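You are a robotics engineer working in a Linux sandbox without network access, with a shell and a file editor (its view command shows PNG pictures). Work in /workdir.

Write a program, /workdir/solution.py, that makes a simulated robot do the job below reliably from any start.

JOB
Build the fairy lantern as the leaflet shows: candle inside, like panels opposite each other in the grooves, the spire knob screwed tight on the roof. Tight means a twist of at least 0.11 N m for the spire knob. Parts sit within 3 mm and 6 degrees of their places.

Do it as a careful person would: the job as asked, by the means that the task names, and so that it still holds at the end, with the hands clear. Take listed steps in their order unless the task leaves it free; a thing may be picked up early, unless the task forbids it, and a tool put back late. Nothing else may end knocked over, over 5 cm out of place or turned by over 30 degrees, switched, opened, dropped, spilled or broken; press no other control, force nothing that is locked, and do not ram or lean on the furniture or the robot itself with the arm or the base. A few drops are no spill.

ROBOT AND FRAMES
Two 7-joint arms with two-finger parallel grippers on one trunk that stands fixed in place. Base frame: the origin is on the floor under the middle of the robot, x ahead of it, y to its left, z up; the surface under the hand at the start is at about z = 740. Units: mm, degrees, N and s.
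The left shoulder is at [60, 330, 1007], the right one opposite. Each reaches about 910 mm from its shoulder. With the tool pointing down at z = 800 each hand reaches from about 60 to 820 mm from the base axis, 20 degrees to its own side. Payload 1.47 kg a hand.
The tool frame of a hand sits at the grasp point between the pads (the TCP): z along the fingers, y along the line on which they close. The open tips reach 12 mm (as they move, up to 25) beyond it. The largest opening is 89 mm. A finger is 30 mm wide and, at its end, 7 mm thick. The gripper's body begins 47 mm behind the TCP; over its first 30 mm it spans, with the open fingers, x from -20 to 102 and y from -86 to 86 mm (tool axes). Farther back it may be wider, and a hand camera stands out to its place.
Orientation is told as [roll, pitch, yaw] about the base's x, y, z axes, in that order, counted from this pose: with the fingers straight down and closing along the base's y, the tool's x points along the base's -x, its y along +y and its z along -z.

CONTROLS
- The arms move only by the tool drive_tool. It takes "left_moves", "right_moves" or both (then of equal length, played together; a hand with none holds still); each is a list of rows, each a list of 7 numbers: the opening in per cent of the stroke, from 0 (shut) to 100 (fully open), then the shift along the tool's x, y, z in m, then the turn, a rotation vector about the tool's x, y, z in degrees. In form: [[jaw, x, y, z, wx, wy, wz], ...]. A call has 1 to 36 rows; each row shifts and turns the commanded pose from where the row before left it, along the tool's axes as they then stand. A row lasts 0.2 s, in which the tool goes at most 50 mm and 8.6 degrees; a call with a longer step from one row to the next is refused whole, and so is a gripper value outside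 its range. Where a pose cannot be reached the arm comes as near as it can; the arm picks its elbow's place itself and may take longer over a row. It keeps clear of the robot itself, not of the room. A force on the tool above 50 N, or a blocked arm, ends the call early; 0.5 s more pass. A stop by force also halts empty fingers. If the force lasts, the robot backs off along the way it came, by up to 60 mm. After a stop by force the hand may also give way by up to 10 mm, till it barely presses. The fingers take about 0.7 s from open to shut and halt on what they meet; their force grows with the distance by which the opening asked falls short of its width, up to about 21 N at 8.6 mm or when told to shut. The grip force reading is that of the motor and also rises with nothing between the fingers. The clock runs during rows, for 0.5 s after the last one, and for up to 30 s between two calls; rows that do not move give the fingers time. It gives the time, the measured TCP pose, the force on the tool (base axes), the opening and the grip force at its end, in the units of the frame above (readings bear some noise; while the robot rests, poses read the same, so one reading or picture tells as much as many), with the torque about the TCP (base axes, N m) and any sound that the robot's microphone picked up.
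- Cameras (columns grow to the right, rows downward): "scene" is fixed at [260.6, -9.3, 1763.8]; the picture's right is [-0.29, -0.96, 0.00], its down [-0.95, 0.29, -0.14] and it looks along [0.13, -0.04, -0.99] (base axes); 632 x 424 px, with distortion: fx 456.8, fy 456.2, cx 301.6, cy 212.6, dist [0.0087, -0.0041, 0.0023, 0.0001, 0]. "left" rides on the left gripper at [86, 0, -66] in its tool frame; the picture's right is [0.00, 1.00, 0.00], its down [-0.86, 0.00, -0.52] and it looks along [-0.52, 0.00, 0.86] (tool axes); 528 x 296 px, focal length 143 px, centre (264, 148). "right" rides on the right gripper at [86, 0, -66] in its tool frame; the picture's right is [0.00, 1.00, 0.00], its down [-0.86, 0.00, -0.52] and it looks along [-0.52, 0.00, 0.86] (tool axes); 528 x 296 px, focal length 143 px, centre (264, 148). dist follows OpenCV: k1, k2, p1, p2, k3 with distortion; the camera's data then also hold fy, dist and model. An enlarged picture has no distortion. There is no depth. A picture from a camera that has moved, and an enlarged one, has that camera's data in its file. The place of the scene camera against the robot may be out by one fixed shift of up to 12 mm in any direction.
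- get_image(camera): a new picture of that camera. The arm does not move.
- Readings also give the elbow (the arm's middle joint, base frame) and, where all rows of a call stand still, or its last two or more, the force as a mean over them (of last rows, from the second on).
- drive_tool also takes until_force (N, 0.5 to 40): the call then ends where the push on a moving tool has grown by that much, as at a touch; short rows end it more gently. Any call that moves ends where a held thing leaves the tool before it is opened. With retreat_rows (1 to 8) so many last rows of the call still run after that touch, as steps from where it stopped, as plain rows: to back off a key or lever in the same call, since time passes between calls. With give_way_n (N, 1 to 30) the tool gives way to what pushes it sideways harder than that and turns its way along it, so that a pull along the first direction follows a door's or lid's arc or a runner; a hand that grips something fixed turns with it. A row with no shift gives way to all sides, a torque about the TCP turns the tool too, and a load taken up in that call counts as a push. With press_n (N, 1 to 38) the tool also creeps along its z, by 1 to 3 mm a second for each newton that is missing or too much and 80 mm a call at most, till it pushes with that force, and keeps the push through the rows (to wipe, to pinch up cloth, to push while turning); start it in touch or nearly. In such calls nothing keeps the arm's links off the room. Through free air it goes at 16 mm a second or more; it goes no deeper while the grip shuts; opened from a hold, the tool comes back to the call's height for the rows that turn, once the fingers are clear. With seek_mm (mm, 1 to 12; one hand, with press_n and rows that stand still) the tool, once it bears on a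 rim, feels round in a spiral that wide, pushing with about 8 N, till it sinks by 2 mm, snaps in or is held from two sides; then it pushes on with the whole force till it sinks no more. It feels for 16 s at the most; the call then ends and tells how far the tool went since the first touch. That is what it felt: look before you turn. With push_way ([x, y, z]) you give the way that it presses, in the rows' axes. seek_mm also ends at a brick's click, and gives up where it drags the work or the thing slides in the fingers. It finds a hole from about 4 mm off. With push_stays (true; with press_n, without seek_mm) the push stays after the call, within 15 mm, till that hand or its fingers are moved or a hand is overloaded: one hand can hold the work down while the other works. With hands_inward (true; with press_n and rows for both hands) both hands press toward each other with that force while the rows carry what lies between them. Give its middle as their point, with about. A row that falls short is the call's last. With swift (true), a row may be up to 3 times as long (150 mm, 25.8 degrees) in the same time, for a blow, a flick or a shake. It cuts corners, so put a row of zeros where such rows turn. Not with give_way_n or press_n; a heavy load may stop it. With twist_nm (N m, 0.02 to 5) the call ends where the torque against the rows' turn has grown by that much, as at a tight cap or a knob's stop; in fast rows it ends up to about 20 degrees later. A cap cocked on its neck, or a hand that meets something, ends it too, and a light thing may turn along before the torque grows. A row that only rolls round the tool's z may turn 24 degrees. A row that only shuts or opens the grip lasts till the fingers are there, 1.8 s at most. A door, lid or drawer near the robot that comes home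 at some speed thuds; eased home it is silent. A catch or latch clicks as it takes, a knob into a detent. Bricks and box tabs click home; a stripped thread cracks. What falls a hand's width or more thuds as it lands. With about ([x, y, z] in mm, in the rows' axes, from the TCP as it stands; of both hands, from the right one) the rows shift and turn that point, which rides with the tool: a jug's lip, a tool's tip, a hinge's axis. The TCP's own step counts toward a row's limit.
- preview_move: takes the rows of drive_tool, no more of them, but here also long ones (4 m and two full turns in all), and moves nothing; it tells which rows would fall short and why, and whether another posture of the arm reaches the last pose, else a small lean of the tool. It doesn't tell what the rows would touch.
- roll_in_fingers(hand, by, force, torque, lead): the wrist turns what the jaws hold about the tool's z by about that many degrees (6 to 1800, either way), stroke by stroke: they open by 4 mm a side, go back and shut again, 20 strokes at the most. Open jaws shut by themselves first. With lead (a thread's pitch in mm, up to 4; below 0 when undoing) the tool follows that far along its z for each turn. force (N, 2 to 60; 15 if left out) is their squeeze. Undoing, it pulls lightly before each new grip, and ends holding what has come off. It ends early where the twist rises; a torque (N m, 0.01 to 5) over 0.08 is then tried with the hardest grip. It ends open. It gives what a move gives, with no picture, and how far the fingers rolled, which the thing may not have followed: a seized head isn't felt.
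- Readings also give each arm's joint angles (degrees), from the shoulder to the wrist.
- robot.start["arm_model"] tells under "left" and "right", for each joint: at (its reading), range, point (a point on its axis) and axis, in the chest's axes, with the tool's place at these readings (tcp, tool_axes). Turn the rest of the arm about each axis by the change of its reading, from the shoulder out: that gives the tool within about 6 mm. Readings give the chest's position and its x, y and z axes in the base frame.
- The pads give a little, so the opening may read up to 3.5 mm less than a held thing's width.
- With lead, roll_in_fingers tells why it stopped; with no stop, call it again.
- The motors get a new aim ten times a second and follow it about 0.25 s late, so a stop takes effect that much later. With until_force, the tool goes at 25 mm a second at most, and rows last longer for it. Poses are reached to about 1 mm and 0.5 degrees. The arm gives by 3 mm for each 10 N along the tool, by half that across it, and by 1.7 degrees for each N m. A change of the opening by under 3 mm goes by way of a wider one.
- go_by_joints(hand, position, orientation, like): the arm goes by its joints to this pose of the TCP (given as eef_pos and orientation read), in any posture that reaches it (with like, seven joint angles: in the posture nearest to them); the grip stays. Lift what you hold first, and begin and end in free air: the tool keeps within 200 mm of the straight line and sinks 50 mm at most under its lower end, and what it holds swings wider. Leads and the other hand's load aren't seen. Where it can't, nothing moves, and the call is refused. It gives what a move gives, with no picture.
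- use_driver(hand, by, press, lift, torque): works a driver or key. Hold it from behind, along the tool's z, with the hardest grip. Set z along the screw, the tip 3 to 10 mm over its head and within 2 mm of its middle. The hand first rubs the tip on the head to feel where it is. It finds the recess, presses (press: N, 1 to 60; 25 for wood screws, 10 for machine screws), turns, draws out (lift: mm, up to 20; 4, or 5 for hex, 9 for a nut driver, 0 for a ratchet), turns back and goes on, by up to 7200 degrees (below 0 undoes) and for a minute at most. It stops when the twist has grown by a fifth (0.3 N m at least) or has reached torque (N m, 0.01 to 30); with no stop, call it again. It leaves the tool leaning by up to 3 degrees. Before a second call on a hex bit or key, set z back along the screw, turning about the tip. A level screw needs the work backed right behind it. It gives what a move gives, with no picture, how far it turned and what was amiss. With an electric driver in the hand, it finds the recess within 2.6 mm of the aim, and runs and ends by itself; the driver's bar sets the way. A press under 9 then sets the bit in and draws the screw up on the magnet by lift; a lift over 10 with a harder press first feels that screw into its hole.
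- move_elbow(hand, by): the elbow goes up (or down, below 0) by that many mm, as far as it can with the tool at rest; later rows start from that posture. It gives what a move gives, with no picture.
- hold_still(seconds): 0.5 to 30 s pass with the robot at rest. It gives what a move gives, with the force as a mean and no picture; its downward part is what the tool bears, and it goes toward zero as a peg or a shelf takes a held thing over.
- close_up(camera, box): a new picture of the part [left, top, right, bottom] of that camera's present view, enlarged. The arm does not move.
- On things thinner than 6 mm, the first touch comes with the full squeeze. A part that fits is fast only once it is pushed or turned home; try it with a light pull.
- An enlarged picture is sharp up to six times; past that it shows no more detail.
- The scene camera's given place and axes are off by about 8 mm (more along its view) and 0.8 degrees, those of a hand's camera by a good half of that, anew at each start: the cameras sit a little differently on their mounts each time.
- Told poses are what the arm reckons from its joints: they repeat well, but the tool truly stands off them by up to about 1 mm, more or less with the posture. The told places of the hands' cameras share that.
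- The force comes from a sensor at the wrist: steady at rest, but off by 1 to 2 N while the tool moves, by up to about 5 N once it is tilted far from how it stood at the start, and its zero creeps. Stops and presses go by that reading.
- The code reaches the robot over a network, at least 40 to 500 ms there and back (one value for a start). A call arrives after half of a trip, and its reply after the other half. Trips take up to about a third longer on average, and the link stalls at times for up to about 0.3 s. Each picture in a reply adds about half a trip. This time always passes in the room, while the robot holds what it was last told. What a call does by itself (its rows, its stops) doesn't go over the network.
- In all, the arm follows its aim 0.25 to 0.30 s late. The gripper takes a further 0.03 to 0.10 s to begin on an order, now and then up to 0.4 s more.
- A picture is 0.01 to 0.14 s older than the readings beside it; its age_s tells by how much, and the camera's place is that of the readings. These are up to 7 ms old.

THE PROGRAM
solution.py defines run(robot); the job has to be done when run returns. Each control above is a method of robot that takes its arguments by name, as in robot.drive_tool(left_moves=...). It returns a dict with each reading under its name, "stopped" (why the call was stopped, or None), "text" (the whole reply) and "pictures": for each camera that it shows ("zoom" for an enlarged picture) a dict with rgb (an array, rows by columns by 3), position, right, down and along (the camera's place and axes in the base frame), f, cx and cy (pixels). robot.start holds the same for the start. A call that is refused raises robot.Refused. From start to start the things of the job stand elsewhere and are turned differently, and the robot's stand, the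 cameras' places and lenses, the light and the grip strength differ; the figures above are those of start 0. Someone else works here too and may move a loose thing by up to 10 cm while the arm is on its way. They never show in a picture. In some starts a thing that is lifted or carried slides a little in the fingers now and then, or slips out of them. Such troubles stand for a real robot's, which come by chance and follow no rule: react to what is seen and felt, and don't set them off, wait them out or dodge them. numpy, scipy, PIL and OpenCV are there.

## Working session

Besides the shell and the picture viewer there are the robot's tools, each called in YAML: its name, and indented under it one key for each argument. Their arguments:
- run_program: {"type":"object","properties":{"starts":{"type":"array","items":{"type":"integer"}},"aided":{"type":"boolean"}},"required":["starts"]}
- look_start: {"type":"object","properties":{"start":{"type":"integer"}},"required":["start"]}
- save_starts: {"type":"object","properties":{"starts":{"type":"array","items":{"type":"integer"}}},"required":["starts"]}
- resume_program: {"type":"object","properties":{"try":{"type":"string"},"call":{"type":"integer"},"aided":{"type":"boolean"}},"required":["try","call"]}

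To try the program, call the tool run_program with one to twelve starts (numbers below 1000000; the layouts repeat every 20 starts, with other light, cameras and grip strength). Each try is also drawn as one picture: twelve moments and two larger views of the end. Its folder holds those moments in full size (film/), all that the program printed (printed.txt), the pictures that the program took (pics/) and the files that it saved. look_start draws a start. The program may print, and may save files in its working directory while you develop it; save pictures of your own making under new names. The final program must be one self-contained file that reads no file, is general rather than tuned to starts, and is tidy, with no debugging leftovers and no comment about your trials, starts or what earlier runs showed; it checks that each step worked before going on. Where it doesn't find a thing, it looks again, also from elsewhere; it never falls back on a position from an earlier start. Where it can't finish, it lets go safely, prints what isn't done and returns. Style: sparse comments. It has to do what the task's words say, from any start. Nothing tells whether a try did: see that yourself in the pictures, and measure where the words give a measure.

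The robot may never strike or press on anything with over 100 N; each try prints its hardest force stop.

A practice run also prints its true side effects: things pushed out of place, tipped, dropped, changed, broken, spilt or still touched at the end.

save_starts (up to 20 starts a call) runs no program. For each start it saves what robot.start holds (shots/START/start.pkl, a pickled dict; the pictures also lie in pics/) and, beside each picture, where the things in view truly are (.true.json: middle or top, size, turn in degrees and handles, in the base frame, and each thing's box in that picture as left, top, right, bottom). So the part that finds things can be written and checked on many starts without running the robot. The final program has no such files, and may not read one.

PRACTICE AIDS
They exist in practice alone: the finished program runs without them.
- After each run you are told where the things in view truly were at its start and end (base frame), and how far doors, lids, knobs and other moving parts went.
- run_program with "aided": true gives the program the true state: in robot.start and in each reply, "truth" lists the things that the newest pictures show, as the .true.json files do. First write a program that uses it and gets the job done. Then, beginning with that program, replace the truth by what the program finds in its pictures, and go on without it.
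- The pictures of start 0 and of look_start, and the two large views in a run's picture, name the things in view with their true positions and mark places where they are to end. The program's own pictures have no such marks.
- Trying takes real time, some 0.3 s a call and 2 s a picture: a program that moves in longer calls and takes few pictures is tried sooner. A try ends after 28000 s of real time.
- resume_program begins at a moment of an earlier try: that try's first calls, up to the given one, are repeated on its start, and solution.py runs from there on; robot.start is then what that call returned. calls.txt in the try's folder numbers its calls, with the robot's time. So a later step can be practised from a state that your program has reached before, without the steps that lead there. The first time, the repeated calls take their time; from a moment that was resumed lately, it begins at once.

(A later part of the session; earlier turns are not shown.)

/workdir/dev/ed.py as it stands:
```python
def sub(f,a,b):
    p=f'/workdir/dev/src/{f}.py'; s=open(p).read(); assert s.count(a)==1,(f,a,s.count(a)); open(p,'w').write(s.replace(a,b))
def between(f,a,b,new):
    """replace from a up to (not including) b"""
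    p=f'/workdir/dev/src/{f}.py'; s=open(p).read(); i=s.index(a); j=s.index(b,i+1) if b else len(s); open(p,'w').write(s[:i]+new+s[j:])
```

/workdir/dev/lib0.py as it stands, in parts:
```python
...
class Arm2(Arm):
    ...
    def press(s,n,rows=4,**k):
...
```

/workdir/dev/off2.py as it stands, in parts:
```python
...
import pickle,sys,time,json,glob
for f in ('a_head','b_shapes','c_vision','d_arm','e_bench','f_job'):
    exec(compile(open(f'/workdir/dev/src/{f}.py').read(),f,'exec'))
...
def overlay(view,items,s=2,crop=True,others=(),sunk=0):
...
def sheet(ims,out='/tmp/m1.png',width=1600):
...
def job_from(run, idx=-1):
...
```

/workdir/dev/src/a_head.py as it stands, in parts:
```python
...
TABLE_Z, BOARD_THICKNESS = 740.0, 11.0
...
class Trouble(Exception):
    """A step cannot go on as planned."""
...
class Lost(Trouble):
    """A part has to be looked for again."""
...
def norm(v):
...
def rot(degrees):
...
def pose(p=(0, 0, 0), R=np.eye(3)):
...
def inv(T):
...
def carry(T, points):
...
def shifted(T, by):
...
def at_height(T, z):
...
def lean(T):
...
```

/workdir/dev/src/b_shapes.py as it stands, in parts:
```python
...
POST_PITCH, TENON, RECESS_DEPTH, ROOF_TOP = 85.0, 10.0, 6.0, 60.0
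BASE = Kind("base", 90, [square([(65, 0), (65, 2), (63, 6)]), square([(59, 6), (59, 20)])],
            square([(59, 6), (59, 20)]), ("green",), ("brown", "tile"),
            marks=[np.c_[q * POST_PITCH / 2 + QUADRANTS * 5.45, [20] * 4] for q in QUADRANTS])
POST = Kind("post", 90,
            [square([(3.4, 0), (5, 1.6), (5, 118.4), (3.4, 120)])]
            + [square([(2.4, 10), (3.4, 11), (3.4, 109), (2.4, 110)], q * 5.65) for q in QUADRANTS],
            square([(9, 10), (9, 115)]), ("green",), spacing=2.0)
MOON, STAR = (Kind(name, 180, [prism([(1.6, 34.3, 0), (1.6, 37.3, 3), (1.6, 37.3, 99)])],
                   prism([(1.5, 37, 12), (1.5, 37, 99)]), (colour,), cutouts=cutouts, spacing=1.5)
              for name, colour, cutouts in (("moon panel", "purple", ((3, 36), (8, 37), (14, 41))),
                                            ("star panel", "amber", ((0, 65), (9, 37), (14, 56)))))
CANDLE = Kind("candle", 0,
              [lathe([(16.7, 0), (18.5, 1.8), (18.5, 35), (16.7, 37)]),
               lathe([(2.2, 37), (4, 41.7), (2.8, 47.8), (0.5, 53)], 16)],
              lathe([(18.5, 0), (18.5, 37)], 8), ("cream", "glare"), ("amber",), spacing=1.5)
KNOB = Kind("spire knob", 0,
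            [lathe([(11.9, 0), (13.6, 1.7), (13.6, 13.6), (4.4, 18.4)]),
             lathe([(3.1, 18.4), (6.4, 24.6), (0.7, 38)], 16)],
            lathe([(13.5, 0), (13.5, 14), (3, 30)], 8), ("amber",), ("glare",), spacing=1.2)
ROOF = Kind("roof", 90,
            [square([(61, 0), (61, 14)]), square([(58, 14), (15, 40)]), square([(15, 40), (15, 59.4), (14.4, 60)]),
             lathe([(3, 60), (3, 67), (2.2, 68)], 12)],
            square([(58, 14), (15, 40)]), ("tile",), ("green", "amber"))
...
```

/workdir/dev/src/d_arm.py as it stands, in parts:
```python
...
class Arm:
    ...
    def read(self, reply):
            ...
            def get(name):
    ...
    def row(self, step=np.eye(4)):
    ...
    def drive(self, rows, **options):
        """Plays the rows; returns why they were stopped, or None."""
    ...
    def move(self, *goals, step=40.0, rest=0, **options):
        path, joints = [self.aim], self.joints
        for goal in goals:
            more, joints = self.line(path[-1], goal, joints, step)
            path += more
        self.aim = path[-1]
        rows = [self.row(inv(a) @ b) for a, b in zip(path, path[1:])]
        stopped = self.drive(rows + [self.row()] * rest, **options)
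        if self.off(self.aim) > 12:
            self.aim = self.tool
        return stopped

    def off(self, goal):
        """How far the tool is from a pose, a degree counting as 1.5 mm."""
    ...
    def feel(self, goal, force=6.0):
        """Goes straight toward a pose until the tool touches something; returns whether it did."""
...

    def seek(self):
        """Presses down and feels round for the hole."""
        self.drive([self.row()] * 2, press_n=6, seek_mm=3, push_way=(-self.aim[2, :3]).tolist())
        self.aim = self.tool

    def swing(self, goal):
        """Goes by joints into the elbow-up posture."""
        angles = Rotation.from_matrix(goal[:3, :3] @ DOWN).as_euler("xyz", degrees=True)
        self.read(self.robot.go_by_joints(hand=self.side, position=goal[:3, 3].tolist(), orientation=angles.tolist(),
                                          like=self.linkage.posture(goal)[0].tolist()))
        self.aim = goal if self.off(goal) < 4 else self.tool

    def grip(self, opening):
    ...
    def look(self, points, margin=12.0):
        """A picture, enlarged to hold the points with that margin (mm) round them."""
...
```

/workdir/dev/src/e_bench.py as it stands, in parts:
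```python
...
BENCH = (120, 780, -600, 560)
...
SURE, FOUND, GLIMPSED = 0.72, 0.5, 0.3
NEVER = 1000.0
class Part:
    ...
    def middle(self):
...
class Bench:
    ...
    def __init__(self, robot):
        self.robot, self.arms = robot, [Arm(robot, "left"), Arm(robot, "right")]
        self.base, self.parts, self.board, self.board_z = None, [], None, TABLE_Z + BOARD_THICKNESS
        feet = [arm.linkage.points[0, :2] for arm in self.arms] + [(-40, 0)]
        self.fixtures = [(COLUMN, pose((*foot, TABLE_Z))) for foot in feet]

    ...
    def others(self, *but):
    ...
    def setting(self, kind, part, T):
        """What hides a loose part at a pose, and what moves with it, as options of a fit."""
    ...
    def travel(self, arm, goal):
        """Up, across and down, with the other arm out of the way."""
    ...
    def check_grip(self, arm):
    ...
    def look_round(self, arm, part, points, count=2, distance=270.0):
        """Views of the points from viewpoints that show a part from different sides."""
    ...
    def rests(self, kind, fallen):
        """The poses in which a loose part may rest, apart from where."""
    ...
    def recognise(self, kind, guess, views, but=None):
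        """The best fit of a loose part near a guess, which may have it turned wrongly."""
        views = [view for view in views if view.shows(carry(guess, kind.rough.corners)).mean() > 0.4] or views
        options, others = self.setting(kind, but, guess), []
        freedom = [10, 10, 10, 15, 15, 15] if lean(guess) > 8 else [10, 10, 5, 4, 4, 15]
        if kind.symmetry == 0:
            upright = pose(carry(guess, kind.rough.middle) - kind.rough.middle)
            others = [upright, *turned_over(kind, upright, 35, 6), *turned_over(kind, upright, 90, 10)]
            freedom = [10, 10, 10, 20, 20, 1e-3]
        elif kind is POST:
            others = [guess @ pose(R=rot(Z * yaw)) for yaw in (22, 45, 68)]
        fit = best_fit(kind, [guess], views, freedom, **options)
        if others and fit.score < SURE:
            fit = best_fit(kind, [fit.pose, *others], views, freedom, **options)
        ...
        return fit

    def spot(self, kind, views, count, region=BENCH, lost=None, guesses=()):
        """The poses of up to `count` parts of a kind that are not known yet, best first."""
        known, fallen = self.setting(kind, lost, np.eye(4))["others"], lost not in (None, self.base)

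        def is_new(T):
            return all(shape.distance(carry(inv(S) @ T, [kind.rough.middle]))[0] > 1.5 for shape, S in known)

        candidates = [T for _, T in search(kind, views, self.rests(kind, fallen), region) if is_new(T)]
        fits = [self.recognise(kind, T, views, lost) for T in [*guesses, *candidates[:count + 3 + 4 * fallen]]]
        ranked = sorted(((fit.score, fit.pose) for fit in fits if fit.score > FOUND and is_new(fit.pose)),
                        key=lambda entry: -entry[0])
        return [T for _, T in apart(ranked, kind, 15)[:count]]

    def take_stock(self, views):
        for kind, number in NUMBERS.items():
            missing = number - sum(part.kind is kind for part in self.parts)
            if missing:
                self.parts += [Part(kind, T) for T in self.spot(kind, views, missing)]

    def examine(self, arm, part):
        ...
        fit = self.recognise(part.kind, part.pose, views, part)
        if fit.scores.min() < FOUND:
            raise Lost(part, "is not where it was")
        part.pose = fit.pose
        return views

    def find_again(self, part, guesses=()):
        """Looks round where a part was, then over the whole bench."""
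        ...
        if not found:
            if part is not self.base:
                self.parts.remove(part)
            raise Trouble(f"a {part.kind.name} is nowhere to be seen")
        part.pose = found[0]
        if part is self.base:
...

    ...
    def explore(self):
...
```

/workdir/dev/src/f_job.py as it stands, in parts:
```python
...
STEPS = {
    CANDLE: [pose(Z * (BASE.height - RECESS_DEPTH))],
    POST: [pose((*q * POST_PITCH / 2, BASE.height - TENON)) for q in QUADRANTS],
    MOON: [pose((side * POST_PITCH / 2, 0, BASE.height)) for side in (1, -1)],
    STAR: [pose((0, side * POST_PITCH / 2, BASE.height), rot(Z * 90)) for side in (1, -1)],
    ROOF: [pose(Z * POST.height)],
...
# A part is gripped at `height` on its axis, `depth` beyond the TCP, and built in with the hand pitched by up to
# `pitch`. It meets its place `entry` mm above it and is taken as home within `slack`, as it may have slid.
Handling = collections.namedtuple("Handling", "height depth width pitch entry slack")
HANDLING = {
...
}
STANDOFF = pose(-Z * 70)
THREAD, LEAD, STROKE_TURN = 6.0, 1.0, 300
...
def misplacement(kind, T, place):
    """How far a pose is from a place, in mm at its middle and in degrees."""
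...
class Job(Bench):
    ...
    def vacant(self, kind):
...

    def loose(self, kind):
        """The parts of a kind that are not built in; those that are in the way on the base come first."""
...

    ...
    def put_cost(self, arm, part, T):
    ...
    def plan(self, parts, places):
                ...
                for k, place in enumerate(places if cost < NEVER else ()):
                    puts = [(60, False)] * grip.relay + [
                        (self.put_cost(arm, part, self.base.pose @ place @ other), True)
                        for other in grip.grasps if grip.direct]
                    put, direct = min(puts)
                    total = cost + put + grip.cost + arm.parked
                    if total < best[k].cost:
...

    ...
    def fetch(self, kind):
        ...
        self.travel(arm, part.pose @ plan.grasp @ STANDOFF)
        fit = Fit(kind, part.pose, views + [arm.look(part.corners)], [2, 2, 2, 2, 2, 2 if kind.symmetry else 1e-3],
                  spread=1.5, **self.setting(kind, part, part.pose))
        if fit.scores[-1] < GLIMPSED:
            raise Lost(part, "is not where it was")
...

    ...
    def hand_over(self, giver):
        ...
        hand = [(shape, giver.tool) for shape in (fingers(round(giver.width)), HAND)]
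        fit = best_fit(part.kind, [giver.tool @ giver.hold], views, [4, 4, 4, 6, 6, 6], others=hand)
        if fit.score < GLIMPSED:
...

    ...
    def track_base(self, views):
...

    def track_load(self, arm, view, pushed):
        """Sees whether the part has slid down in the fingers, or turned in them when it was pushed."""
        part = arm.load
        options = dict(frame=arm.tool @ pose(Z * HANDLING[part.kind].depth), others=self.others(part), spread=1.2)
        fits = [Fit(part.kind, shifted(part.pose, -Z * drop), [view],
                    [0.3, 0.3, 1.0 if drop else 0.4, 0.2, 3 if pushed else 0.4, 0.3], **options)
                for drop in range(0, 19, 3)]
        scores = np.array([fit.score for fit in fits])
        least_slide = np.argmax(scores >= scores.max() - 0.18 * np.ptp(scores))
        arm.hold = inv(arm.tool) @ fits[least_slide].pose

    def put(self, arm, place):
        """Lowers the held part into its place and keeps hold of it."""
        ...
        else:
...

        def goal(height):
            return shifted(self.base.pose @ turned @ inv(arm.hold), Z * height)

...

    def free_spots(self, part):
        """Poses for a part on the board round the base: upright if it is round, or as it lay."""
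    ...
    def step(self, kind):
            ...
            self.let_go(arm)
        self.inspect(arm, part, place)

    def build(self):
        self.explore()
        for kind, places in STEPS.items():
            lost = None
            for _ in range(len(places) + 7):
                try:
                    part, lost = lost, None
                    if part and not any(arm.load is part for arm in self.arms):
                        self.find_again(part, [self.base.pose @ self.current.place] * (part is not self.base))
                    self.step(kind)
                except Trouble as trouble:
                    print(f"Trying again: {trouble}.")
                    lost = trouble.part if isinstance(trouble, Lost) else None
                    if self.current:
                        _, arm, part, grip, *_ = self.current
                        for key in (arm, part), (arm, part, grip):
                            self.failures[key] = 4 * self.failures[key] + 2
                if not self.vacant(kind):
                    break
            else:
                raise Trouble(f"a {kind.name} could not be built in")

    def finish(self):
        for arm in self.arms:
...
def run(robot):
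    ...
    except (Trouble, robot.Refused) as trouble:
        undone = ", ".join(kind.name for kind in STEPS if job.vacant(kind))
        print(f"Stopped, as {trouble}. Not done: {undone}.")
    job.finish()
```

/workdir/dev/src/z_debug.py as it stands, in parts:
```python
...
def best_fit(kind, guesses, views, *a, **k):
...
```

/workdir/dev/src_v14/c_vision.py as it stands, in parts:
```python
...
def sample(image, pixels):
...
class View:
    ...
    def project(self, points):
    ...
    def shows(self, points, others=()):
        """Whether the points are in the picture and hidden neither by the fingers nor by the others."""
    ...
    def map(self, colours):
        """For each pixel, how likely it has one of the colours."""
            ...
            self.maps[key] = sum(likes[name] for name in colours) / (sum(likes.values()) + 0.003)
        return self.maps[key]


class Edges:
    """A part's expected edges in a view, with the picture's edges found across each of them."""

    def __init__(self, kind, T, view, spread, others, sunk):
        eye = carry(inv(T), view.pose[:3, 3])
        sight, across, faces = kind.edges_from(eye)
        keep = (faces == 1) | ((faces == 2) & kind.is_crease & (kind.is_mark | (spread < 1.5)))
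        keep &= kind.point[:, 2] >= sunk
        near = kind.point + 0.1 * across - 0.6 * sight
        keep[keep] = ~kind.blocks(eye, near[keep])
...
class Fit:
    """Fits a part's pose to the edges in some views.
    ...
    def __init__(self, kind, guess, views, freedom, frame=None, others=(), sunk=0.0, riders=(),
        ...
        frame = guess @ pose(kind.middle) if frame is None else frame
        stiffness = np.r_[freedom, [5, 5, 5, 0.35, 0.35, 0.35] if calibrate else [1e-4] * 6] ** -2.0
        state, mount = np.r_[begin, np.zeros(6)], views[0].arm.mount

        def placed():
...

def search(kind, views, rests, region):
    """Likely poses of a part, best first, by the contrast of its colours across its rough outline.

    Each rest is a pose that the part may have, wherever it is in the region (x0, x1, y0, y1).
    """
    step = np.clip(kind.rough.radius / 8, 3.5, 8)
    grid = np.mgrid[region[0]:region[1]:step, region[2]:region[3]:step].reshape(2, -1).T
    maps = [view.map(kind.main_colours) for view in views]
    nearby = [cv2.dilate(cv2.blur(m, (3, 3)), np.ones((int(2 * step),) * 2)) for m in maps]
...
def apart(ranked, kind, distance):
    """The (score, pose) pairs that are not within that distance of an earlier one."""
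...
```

```bash
cd /workdir; python3 - <<'E'
exec(open('dev/ed.py').read())
sub('d_arm',"        if self.off(self.aim) > 12:\n","        if self.off(self.aim) > (1.0 if rest else 12):\n")
between('d_arm','    def seek(self):','    def swing(','''    def press(self):
        """Presses down lightly and gives way sideways, so that a chamfer can lead the load in."""
        self.drive([self.row()] * 14, press_n=8, give_way_n=1.5, push_way=(-self.aim[2, :3]).tolist())
        self.aim = self.tool

''')
between('f_job','    def track_load(','    def put(','''    def track_load(self, arm, view, pushed):
        """Sees whether the part has slid down in the fingers, or given way in them when it was pushed."""
        part = arm.load
        options = dict(frame=arm.tool @ pose(Z * HANDLING[part.kind].depth), others=self.others(part), spread=1.2)
        fits = [Fit(part.kind, shifted(part.pose, -Z * drop), [view],
                    [0.3, 0.3, 1.0 if drop or pushed else 0.4, 0.2, 3 if pushed else 0.4, 0.3], **options)
                for drop in sorted(range(-6 * pushed, 19, 3), key=abs)]
        scores = np.array([fit.score for fit in fits])
        least_slide = np.argmax(scores >= scores.max() - 0.18 * np.ptp(scores))
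        arm.hold = inv(arm.tool) @ fits[least_slide].pose

''')
between('f_job','        def goal(height):','    def free_spots(','''        def goal(height, nudge=(0, 0)):
            return shifted(self.base.pose @ turned @ pose((*nudge, 0)) @ inv(arm.hold), Z * height)

        def short():
            self.check_grip(arm)
            return arm.tool[2, 3] - goal(0)[2, 3]

        hover = handling.entry + 14
        self.travel(arm, goal(hover))
        for attempt, nudge in enumerate(NUDGES * handling.play):
            self.others()
            view = arm.look(np.vstack([part.corners, self.base.corners]))
            self.track_load(arm, view, pushed=attempt > 0)
            self.track_base([view])
            arm.move(goal(hover - 6, nudge), step=15, rest=1)
            arm.feel(goal(-12, nudge))
            if part.kind is not KNOB and 2.5 < short() < 24:
                arm.press()
            if short() < handling.slack:
                return
            arm.move(at_height(arm.aim, goal(hover)[2, 3]), step=10, rest=3)
        raise Trouble(f"a {part.kind.name} does not go into its place")

    def fit_in_place(self, part, place, views, freedom=(0.7, 0.7, 0.4, 1, 1, 1)):
        return best_fit(part.kind, [self.base.pose @ place], views, freedom, others=self.others(part),
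                        sunk=max(0.0, BASE.height - place[2, 3]))

    def inspect(self, arm, part, place):
        """Counts a part as built in only once it is seen in its place; returns the views."""
        part.place, part.pose = None, self.base.pose @ place
        views = self.look_round(arm, part, np.vstack([part.corners, self.base.corners]))
        self.track_base(views)
        there, free = self.fit_in_place(part, place, views), self.fit_in_place(part, place, views, (3, 3, 5, 4, 4, 4))
        fit = there if there.score > free.score - 0.08 else free
        if fit.score < FOUND:
            raise Lost(part, "is not in its place")
        part.pose = fit.pose
        distance, angle = misplacement(part.kind, fit.pose, self.base.pose @ place)
        if distance > 2.8 or angle > 5.5:
            raise Trouble(f"a {part.kind.name} sits {distance:.1f} mm and {angle:.1f} degrees off")
        part.place = place
        return views

    def review(self, arm, views):
        """Inspects again each built part that should show in the views and does not."""
        for part in self.parts:
            if part.place is not None:
                fit = self.fit_in_place(part, part.place, views)
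                if fit.seen > 100 and fit.score < 0.38:
                    self.inspect(arm, part, part.place)

''')
between('f_job','Handling = collections','STANDOFF =','''Handling = collections.namedtuple("Handling", "height depth width pitch entry slack play")
HANDLING = {
    CANDLE: Handling(22, 14, 37, 80, RECESS_DEPTH, 10, (2.0, 2.0)),
    POST: Handling(88, 10, 18, 30, TENON, 3.5, (2.2, 2.2)),
    MOON: Handling(84, 10, 3.2, 30, 110, 20, (1.2, 1.5)),
    STAR: Handling(84, 10, 3.2, 30, 110, 20, (1.2, 1.5)),
    ROOF: Handling(50, 16, 30, 30, TENON, 6, (1.8, 1.8)),
    KNOB: Handling(7.5, 19, 27, 0, 8, 12, (1.5, 1.5)),
}
NUDGES = np.array([(0, 0), (0, 0), (1, 0), (-1, 0), (0, 1), (0, -1)])
''')
sub('f_job',"It meets its place `entry` mm above it and is taken as home within `slack`, as it may have slid.","It meets its place `entry` mm above it and is taken as home within `slack`, as it may have slid.\n# Where it sticks, the aim is nudged by `play` along its x and y.")
sub('f_job',"        self.inspect(arm, part, place)\n\n    def build","        self.review(arm, self.inspect(arm, part, place))\n\n    def build")
# a round part has no yaw to fit
sub('c_vision',"        stiffness = np.r_[freedom, [5, 5, 5, 0.35, 0.35, 0.35] if calibrate else [1e-4] * 6] ** -2.0\n",
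"        stiffness = np.r_[freedom, [5, 5, 5, 0.35, 0.35, 0.35] if calibrate else [1e-4] * 6] ** -2.0\n        stiffness[5] *= 1 if kind.symmetry else 1e6\n")
sub('f_job',"[2, 2, 2, 2, 2, 2 if kind.symmetry else 1e-3],\n                  spread=1.5, **self.setting(kind, part, part.pose))","[2] * 6, spread=1.5,\n                  **self.setting(kind, part, part.pose))")
sub('e_bench',"freedom = [10, 10, 10, 20, 20, 1e-3]","freedom = [10, 10, 10, 20, 20, 20]")
E
cat > /tmp/a.py <<'E'
exec(open('dev/off2.py').read())
J,V=job_from('016_start312',41)
print([(v.idx,v.tag) for v in V[38:50]])
vs=V[41:44]
for t in vs[0].truth:
    if 'post' in t['name']: print(t)
sheet([cv2.resize(v.raw,None,fx=1.5,fy=1.5) for v in V[39:44]])
E
python3 /tmp/a.py
```

```text
[(38, 'put'), (39, 'inspect'), (40, 'inspect'), (41, 'find_again'), (42, 'find_again'), (43, 'find_again'), (44, 'survey'), (45, 'survey'), (46, 'survey'), (47, 'survey'), (48, 'survey'), (49, 'survey')]
{'name': 'grooved post', 'centre': [430.0, 95.0, 813.0], 'size': [18.0, 18.0, 120.0], 'yaw': -90.0, 'tilt': 0, 'foot_top_z': [753.0, 873.0]}
{'name': 'grooved post', 'centre': [500.0, 95.0, 813.0], 'size': [18.0, 18.0, 120.0], 'yaw': -90.0, 'tilt': 0, 'foot_top_z': [753.0, 873.0]}
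{'name': 'grooved post', 'centre': [594.0, -108.0, 822.0], 'size': [18.0, 18.0, 120.0], 'yaw': 90.0, 'tilt': 7, 'foot_top_z': [761.0, 882.0]}
{'name': 'grooved post', 'centre': [542.0, -108.0, 810.0], 'size': [18.0, 18.0, 120.0], 'yaw': 0.0, 'tilt': 48, 'foot_top_z': [763.0, 857.0]}
```

View /tmp/m1.png

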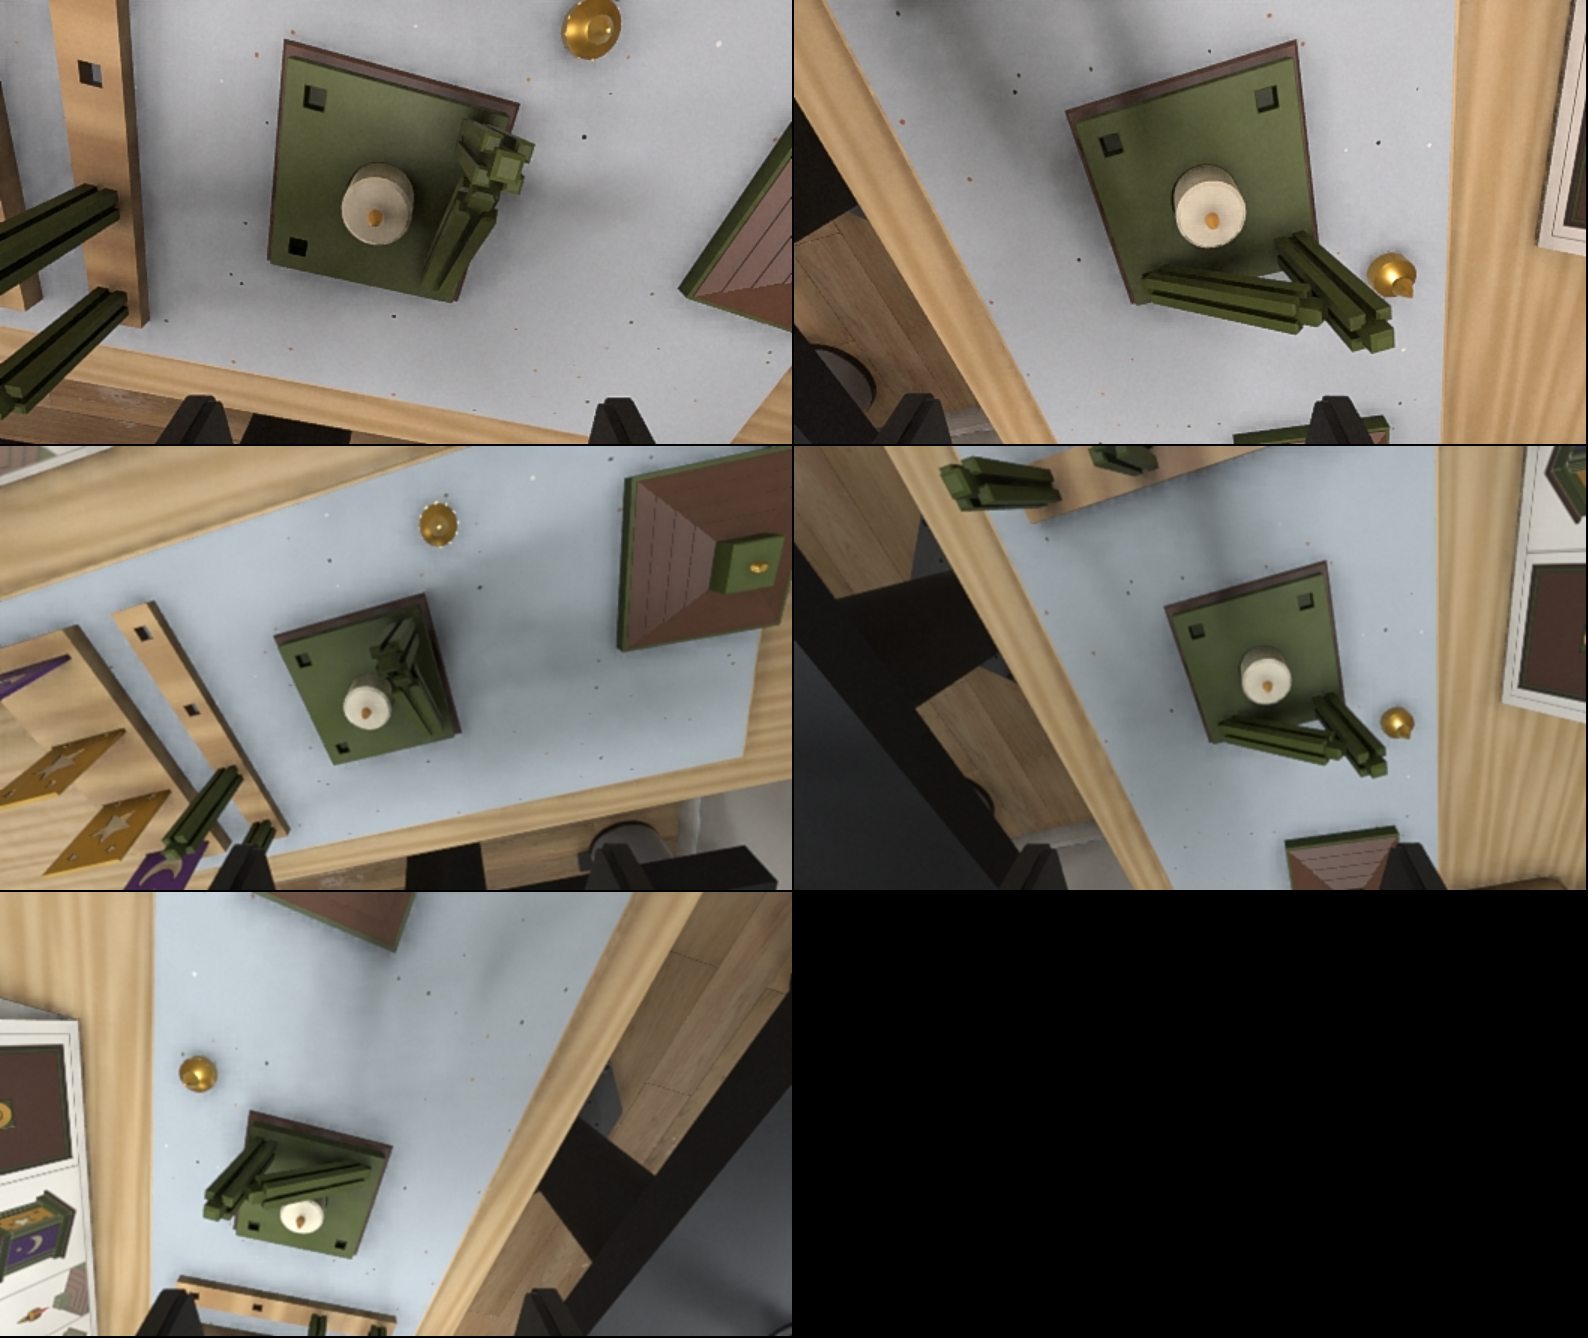

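```bash
cd /workdir; cat > /tmp/a.py <<'E'
exec(open('dev/off2.py').read())
J,V=job_from('016_start312',41)
for p,(k,T,pl,h) in zip(J.parts,V[41].parts):
    if pl: p.place=inv(J.base.pose)@T
vs=V[41:44]
lost=[p for p in J.parts if p.kind is POST and norm(p.middle[:2]-(502,-107))<10][0]
R=rot(Y*48); T=pose(np.array([542,-108,810])-R@POST.middle,R)
f=J.recognise(POST,T,vs,lost); print(f.score,f.scores,carry(f.pose,POST.middle),lean(f.pose))
ims=[overlay(v,[(POST,f.pose)],3) for v in vs]
for v in vs:
    g=v.rgb[...,1]; k=np.ones((7,7),np.uint8)
    c=cv2.morphologyEx(g,cv2.MORPH_CLOSE,k); r=(c-g)/(c+8)
    m=np.clip(cv2.blur(cv2.dilate(r,np.ones((5,5))),(3,3))/0.4,0,1)*cv2.blur(v.map(('green',)),(5,5))
    ims+= [np.repeat((np.clip(x,0,1)*255).astype(np.uint8)[...,None],3,2) for x in (v.map(('green',)),r*1.5,m)]
    print(v.f)
sheet(ims)
E
python3 /tmp/a.py
```

```text
0.5924679756912915 [0.3 0.8 0.4] [ 538.9 -110.2  811.7] 43.510717395122064
273.1
274.5
273.6
```

View /tmp/m1.png

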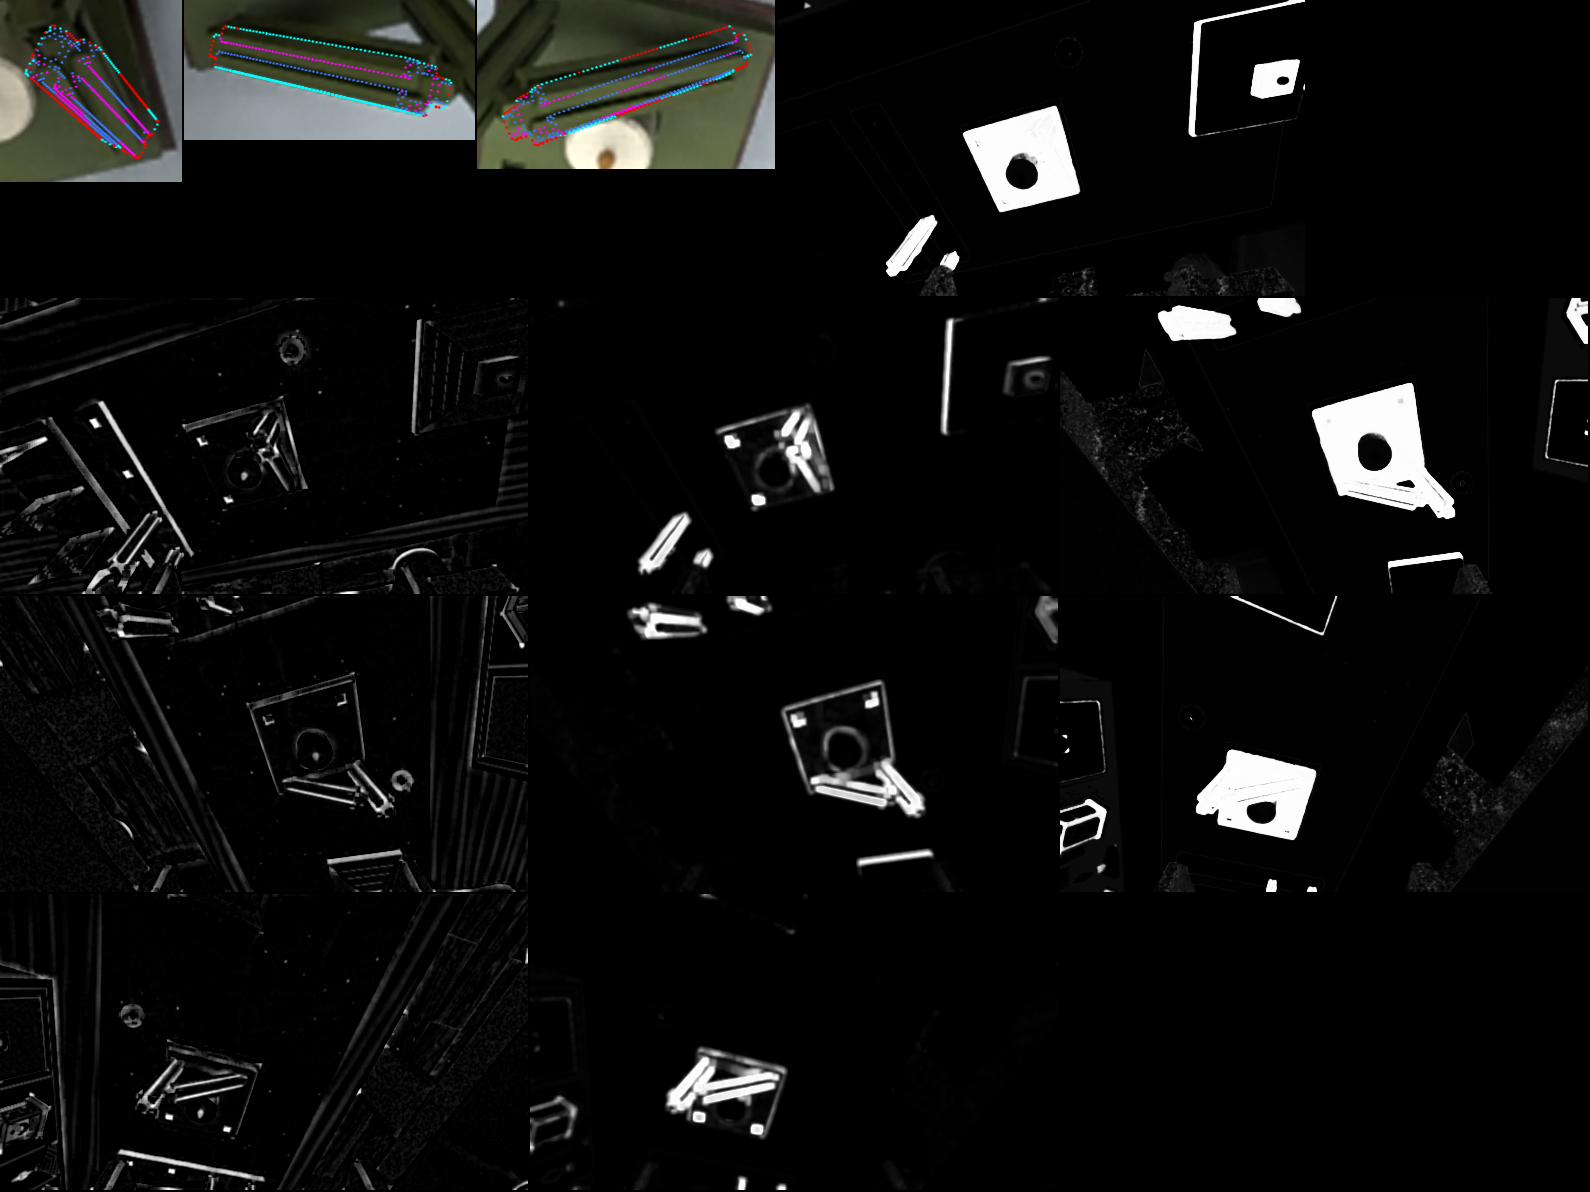

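```bash
cd /workdir; python3 - <<'E'
exec(open('dev/ed.py').read())
sub('c_vision','''        return self.maps[key]

''','''        return self.maps[key]

    def signs(self, kind):
        """For each pixel, how much it looks like the kind. A post is told from the base by its dark grooves."""
        if kind is not POST:
            return self.map(kind.main_colours)
        size = 1 + 2 * int(np.ceil(3.5 * self.f / (self.pose[2, 3] - TABLE_Z)))
        closed = cv2.morphologyEx(self.rgb[..., 1], cv2.MORPH_CLOSE, np.ones((size, size)))
        dark = cv2.dilate((closed - self.rgb[..., 1]) / (closed + 8), np.ones((size, size)))
        return self.map(kind.main_colours) * np.clip(dark / 0.3 - 0.2, 0, 1)

''')
sub('c_vision',"maps = [view.map(kind.main_colours) for view in views]","maps = [view.signs(kind) for view in views]")
E
cat > /tmp/a.py <<'E'
exec(open('dev/off2.py').read())
J,V=job_from('016_start312',41)
for p,(k,T,pl,h) in zip(J.parts,V[41].parts):
    if pl: p.place=inv(J.base.pose)@T
lost=[p for p in J.parts if p.kind is POST and norm(p.middle[:2]-(502,-107))<10][0]
x,y=502,-107
def filled(kind,T,views):
    pts=carry(T,kind.rough.middle+0.5*(kind.rough.point-kind.rough.middle)*(1,1,1.6))
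    return [round(float(sample(v.signs(kind),v.project(pts)).mean()),2) for v in views]
for vs in (V[41:44],V[39:41],V[44:50]):
    t=time.time()
    C=search(POST,vs,J.rests(POST,True),(x-190,x+190,y-190,y+190)); print(time.time()-t)
    for s,T in C[:8]:
        f=J.recognise(POST,T,vs,lost); print(round(s,2),carry(T,POST.middle),round(lean(T)),'->',round(f.score,2),f.scores,carry(f.pose,POST.middle),round(lean(f.pose)),filled(POST,f.pose,vs))
sheet([np.repeat((v.signs(POST)*255).astype(np.uint8)[...,None],3,2) for v in V[39:48]])
E
python3 /tmp/a.py
```

```text
11.272241115570068
0.56 [ 595.6 -107.9  821. ] 0 -> 0.71 [0.5 0.8 0.8] [ 594.2 -107.8  821.3] 7 [0.69, 0.95, 0.98]
0.46 [507.8  81.1 831. ] 0 -> 0.8 [0.9 0.7 0.6] [499.   95.6 814.9] 3 [0.96, 0.4, 0.65]
0.46 [ 526.5 -107.9  799.1] 40 -> 0.59 [0.3 0.8 0.4] [ 529.3 -111.3  801.4] 44 [0.57, 0.72, 0.92]
0.44 [ 573.8 -100.8  819.1] 40 -> 0.42 [0.3 0.4 0.5] [ 572.9 -100.5  824.1] 36 [0.84, 0.55, 0.82]
0.43 [439.2  82.3 788.1] 40 -> 0.32 [0.7 0.1] [437.4  82.  795.1] 41 [0.92, 0.27, 0.47]
0.41 [ 588.9 -107.9  800. ] 0 -> 0.55 [0.4 0.6 0.6] [ 592.6 -107.8  808.5] 6 [0.71, 0.91, 0.95]
0.41 [500.7 -38.8 799.1] 40 -> 0.5 [0.  0.7 0.3] [500.5 -43.8 799.1] 38 [0.25, 0.37, 0.85]
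0.4 [ 546.7 -107.9  809.1] 40 -> 0.6 [0.3 0.8 0.4] [ 540.7 -110.1  813.5] 43 [0.67, 0.69, 0.89]
14.281806707382202
0.63 [520.2  68.8 819.1] 40 -> 0.64 [0.7] [517.1  71.5 823.3] 31 [0.91, 0.0]
0.58 [453.2  75.  828.5] 20 -> 0.74 [0.8] [445.   83.7 831.5] 6 [0.97, 0.0]
0.57 [ 595.6 -107.9  811. ] 0 -> 0.77 [0.7 0.8] [ 594.7 -108.4  821. ] 7 [0.71, 0.93]
0.51 [445.7  81.9 799.1] 40 -> 0.44 [0.5] [443.   85.9 801.8] 37 [0.93, 0.0]
0.48 [ 526.5 -107.9  799.1] 40 -> 0.67 [0.7 0.6] [ 529.9 -112.1  796.9] 46 [0.99, 0.7]
0.48 [ 548.3 -108.8  808.5] 20 -> 0.41 [0.5 0.3] [ 544.8 -102.3  814.4] 26 [0.64, 0.88]
0.47 [ 547.5 -257.9  788.1] 40 -> 0.42 [0.5] [ 549.3 -260.4  790.1] 41 [0.49, 0.57]
0.47 [ 588.9 -101.2  831. ] 0 -> 0.76 [0.7 0.9] [ 594.7 -108.   822.6] 6 [0.74, 0.92]
11.672780752182007
0.57 [ 644.4 -115.1  809.1] 40 -> 0.59 [0.7] [ 644.  -115.7  809.5] 41 [0.0, 0.0, 0.0, 0.01, 0.04, 0.92]
0.55 [ 595.6 -107.9  821. ] 0 -> 0.79 [0.7 0.8 0.8] [ 594.7 -107.9  822. ] 6 [0.0, 0.0, 0.6, 0.01, 0.88, 0.81]
0.48 [ 602.4 -107.9  800. ] 0 -> 0.66 [0.7 0.6 0.8] [ 592.2 -108.2  799.8] 5 [0.0, 0.0, 0.85, 0.0, 0.86, 0.83]
0.48 [ 533.2 -107.9  809.1] 40 -> 0.56 [0.5 0.5 0.6] [ 541.8 -108.5  810. ] 47 [0.0, 0.0, 0.68, 0.0, 0.78, 0.77]
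0.47 [ 664.7 -114.7  788.1] 40 -> 0.33 [0.  0.6] [ 665.6 -115.5  786.2] 39 [0.0, 0.0, 0.0, 0.01, 0.01, 0.83]
0.46 [440.5  80.3 808.5] 20 -> 0.25 [0.7 0.3 0.1] [436.7  82.4 808.7] 18 [0.0, 0.89, 0.35, 0.0, 0.0, 0.19]
0.45 [ 567.  -107.9  819.1] 40 -> 0.63 [0.4 0.7] [ 566.5 -110.   818.6] 47 [0.0, 0.0, 0.64, 0.0, 0.84, 0.8]
0.39 [ 526.5 -107.9  788.1] 40 -> 0.56 [0.5 0.4 0.7] [ 527.  -111.6  794. ] 36 [0.0, 0.0, 0.72, 0.0, 0.75, 0.66]
```

View /tmp/m1.png

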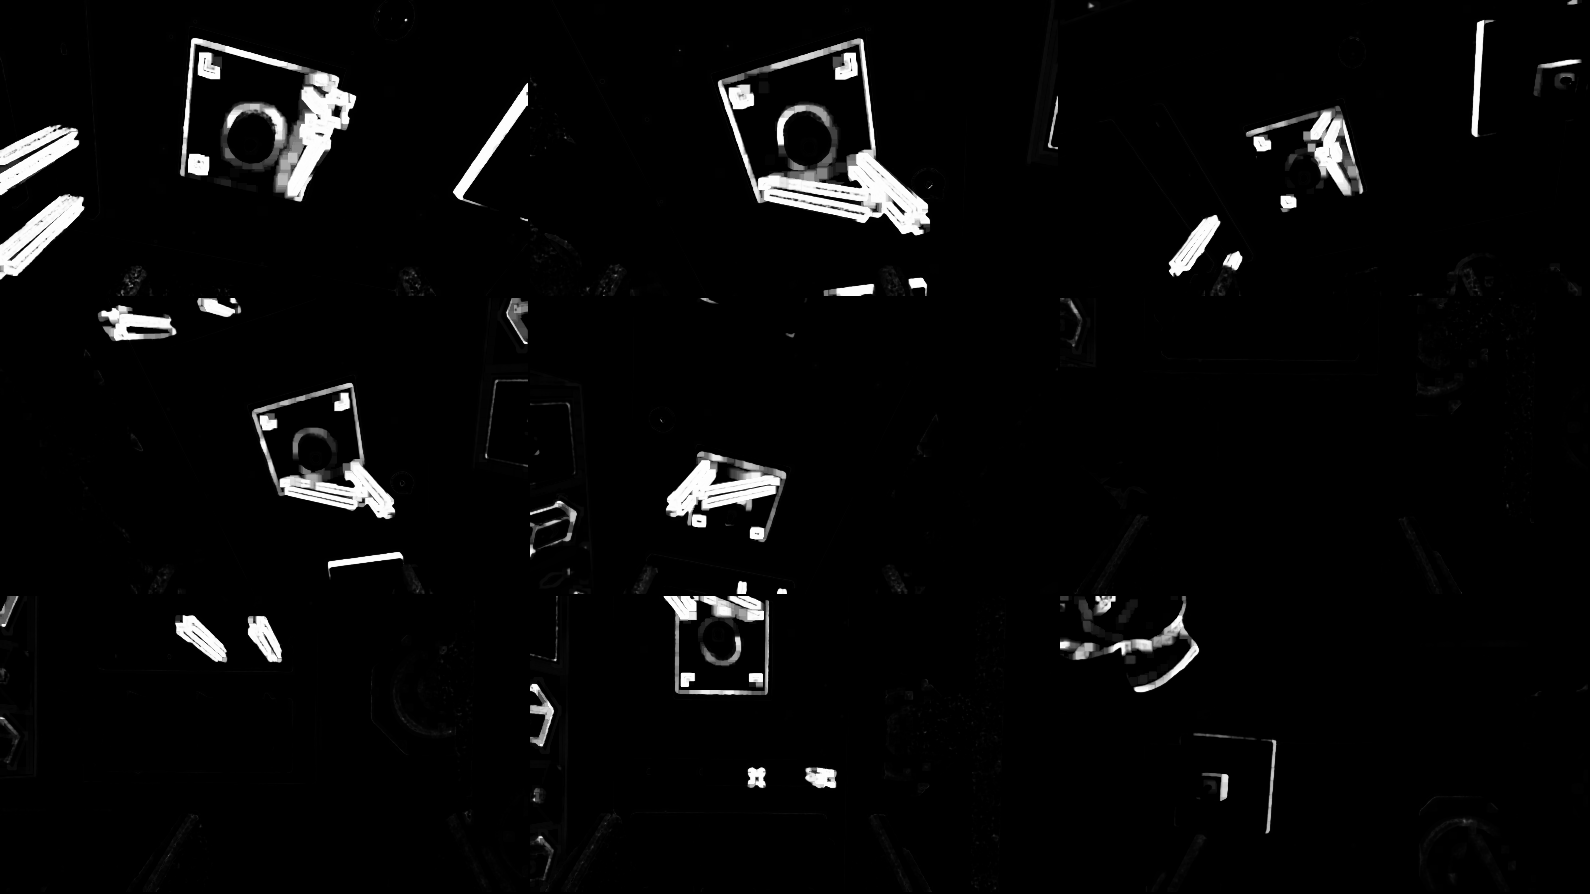

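```bash
cd /workdir; python3 - <<'E'
exec(open('dev/ed.py').read())
sub('c_vision','''def search(kind, views, rests, region):
    """Likely poses of a part, best first, by the contrast of its colours across its rough outline.

    Each rest is a pose that the part may have, wherever it is in the region (x0, x1, y0, y1).
    """
''','''def search(kind, views, rests, region, known):
    """Likely poses of a part, best first, by the contrast of its colours across its rough outline.

    Each rest is a pose that the part may have, wherever it is in the region (x0, x1, y0, y1).
    Known parts of the same colour are blanked out.
    """
''')
sub('c_vision','''    maps = [view.signs(kind) for view in views]
''','''    maps = [view.signs(kind).copy() for view in views]
    for (other, T), (view, colour) in itertools.product(known, zip(views, maps)):
        if other.main_colours == kind.main_colours and other is not BASE and view.shows(carry(T, other.corners)).any():
            cv2.fillConvexPoly(colour, cv2.convexHull(view.project(carry(T, other.corners)).round().astype(np.int32)), 0)
''')
between('e_bench','    def spot(','    def take_stock','''    def spot(self, kind, views, count, region=BENCH, lost=None, guesses=()):
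        """The poses of up to `count` parts of a kind that are not known yet, best first."""
        known, fallen = self.setting(kind, lost, np.eye(4))["others"], lost not in (None, self.base)

        def is_new(T):
            return all(shape.distance(carry(inv(S) @ T, [kind.rough.middle]))[0] > (8 if shape is kind else 1.5)
                       for shape, S in known)

        def trust(fit):
            return fit.score - 0.15 * sum(norm(carry(fit.pose, kind.middle) - spot) < 20 for spot in self.mirages)

        candidates = [T for _, T in search(kind, views, self.rests(kind, fallen), region, known) if is_new(T)]
        fits = [self.recognise(kind, T, views, lost) for T in [*guesses, *candidates[:count + 3 + 6 * fallen]]]
        ranked = sorted(((trust(fit), fit.pose) for fit in fits if trust(fit) > FOUND and is_new(fit.pose)),
                        key=lambda entry: -entry[0])
        return [T for _, T in apart(ranked, kind, 15)[:count]]

''')
sub('e_bench','''        if fit.scores.min() < FOUND:
            raise Lost(part, "is not where it was")
        part.pose = fit.pose
        return views
''','''        if fit.score < FOUND or fit.scores.min() < 0.45 * fit.score:
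            self.mirages.append(part.middle)
            raise Lost(part, "is not where it was")
        part.pose = fit.pose
        return views
''')
sub('e_bench','''            if part is not self.base:
                self.parts.remove(part)
            raise Trouble(f"a {part.kind.name} is nowhere to be seen")
''','''            self.mirages.clear()
            raise Lost(part, "is nowhere to be seen")
''')
sub('e_bench','''        self.base, self.parts, self.board, self.board_z = None, [], None, TABLE_Z + BOARD_THICKNESS
''','''        self.base, self.parts, self.board, self.board_z = None, [], None, TABLE_Z + BOARD_THICKNESS
        self.mirages = []
''')
sub('f_job',"if fit.scores[-1] < GLIMPSED:","if fit.scores[-1] < max(0.15, 0.4 * fit.score):")
sub('f_job',"fit = best_fit(part.kind, [giver.tool @ giver.hold], views, [4, 4, 4, 6, 6, 6], others=hand)",
"guesses = [giver.tool @ giver.hold @ pose(Z * along) for along in (0, -10, 10, -20, 20)]\n        fit = best_fit(part.kind, guesses, views, [5, 5, 5, 8, 8, 8], others=hand)")
sub('f_job','''                    puts = [(60, False)] * grip.relay + [
                        (self.put_cost(arm, part, self.base.pose @ place @ other), True)
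                        for other in grip.grasps if grip.direct]
                    put, direct = min(puts)
''','''                    puts = [(60 if grip.relay else NEVER, False)] + [
                        (self.put_cost(arm, part, self.base.pose @ place @ other), True)
                        for other in grip.grasps if grip.direct and not (kind is POST and lean(part.pose) > 10)]
                    put, direct = min(puts)
''')
between('f_job','    def build(self):','    def finish(','''    def build(self):
        self.explore()
        setbacks, lost = collections.Counter(), None
        while undone := self.undone():
            try:
                if lost and not any(arm.load is lost for arm in self.arms):
                    self.find_again(lost, [self.base.pose @ place for place in STEPS.get(lost.kind, ())])
                lost = None
                self.step(undone[0])
            except Trouble as trouble:
                setbacks[undone[0]] += 1
                if setbacks[undone[0]] > 8:
                    raise
                print(f"Trying again: {trouble}.")
                lost = trouble.part if isinstance(trouble, Lost) else lost
                if self.current:
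                    _, arm, part, grip, *_ = self.current
                    for key in (arm, part), (arm, part, grip):
                        self.failures[key] = 4 * self.failures[key] + 2

''')
sub('f_job','''    def loose(self, kind):''','''    def undone(self):
        return [kind for kind in STEPS if self.vacant(kind)]

    def loose(self, kind):''')
sub('f_job','''        undone = ", ".join(kind.name for kind in STEPS if job.vacant(kind))
''','''        undone = ", ".join(kind.name for kind in job.undone())
''')
E
cat > /tmp/a.py <<'E'
exec(open('dev/off2.py').read())
J,V=job_from('016_start312',41)
for p,(k,T,pl,h) in zip(J.parts,V[41].parts):
    if pl: p.place=inv(J.base.pose)@T
lost=[p for p in J.parts if p.kind is POST and norm(p.middle[:2]-(502,-107))<10][0]
x,y=502,-107
for vs in (V[41:44],V[39:41],V[44:50]):
    t=time.time()
    for T in J.spot(POST,vs,3,(x-190,x+190,y-190,y+190),lost):
        f=J.recognise(POST,T,vs,lost); print(round(f.score,2),f.scores,carry(T,POST.middle),round(lean(T)))
    print(time.time()-t)
E
python3 /tmp/a.py; ls dev/*.py
```

```text
0.6 [0.3 0.8 0.4] [ 543.  -111.9  812.9] 47
0.61 [0.3 0.8 0.5] [ 529.3 -111.3  801.4] 44
0.56 [0.7 0.7 0.3] [ 535.4 -117.   784.5] 63
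27.424856662750244
0.58 [0.8 0.4] [ 593.8 -275.7  773. ] 62
0.74 [0.8] [ 608.  -265.5  789. ] 42
0.72 [0.8] [ 607.8 -250.9  809.3] 43
20.768715143203735
0.6 [0.4 0.7] [ 544.2 -108.6  821.9] 32
0.54 [0.5 0.4 0.6] [ 510.6 -111.9  791.6] 24
0.4 [0.2 0.6] [ 639.8 -114.2  815.7] 47
22.55918574333191
dev/aim.py
dev/bias.py
dev/build.py
dev/cal1.py
dev/cal2.py
dev/ed.py
dev/lib0.py
dev/mont.py
dev/mounts.py
dev/off.py
dev/off2.py
dev/rect.py
dev/rev.py
dev/slips.py
dev/summ.py
```

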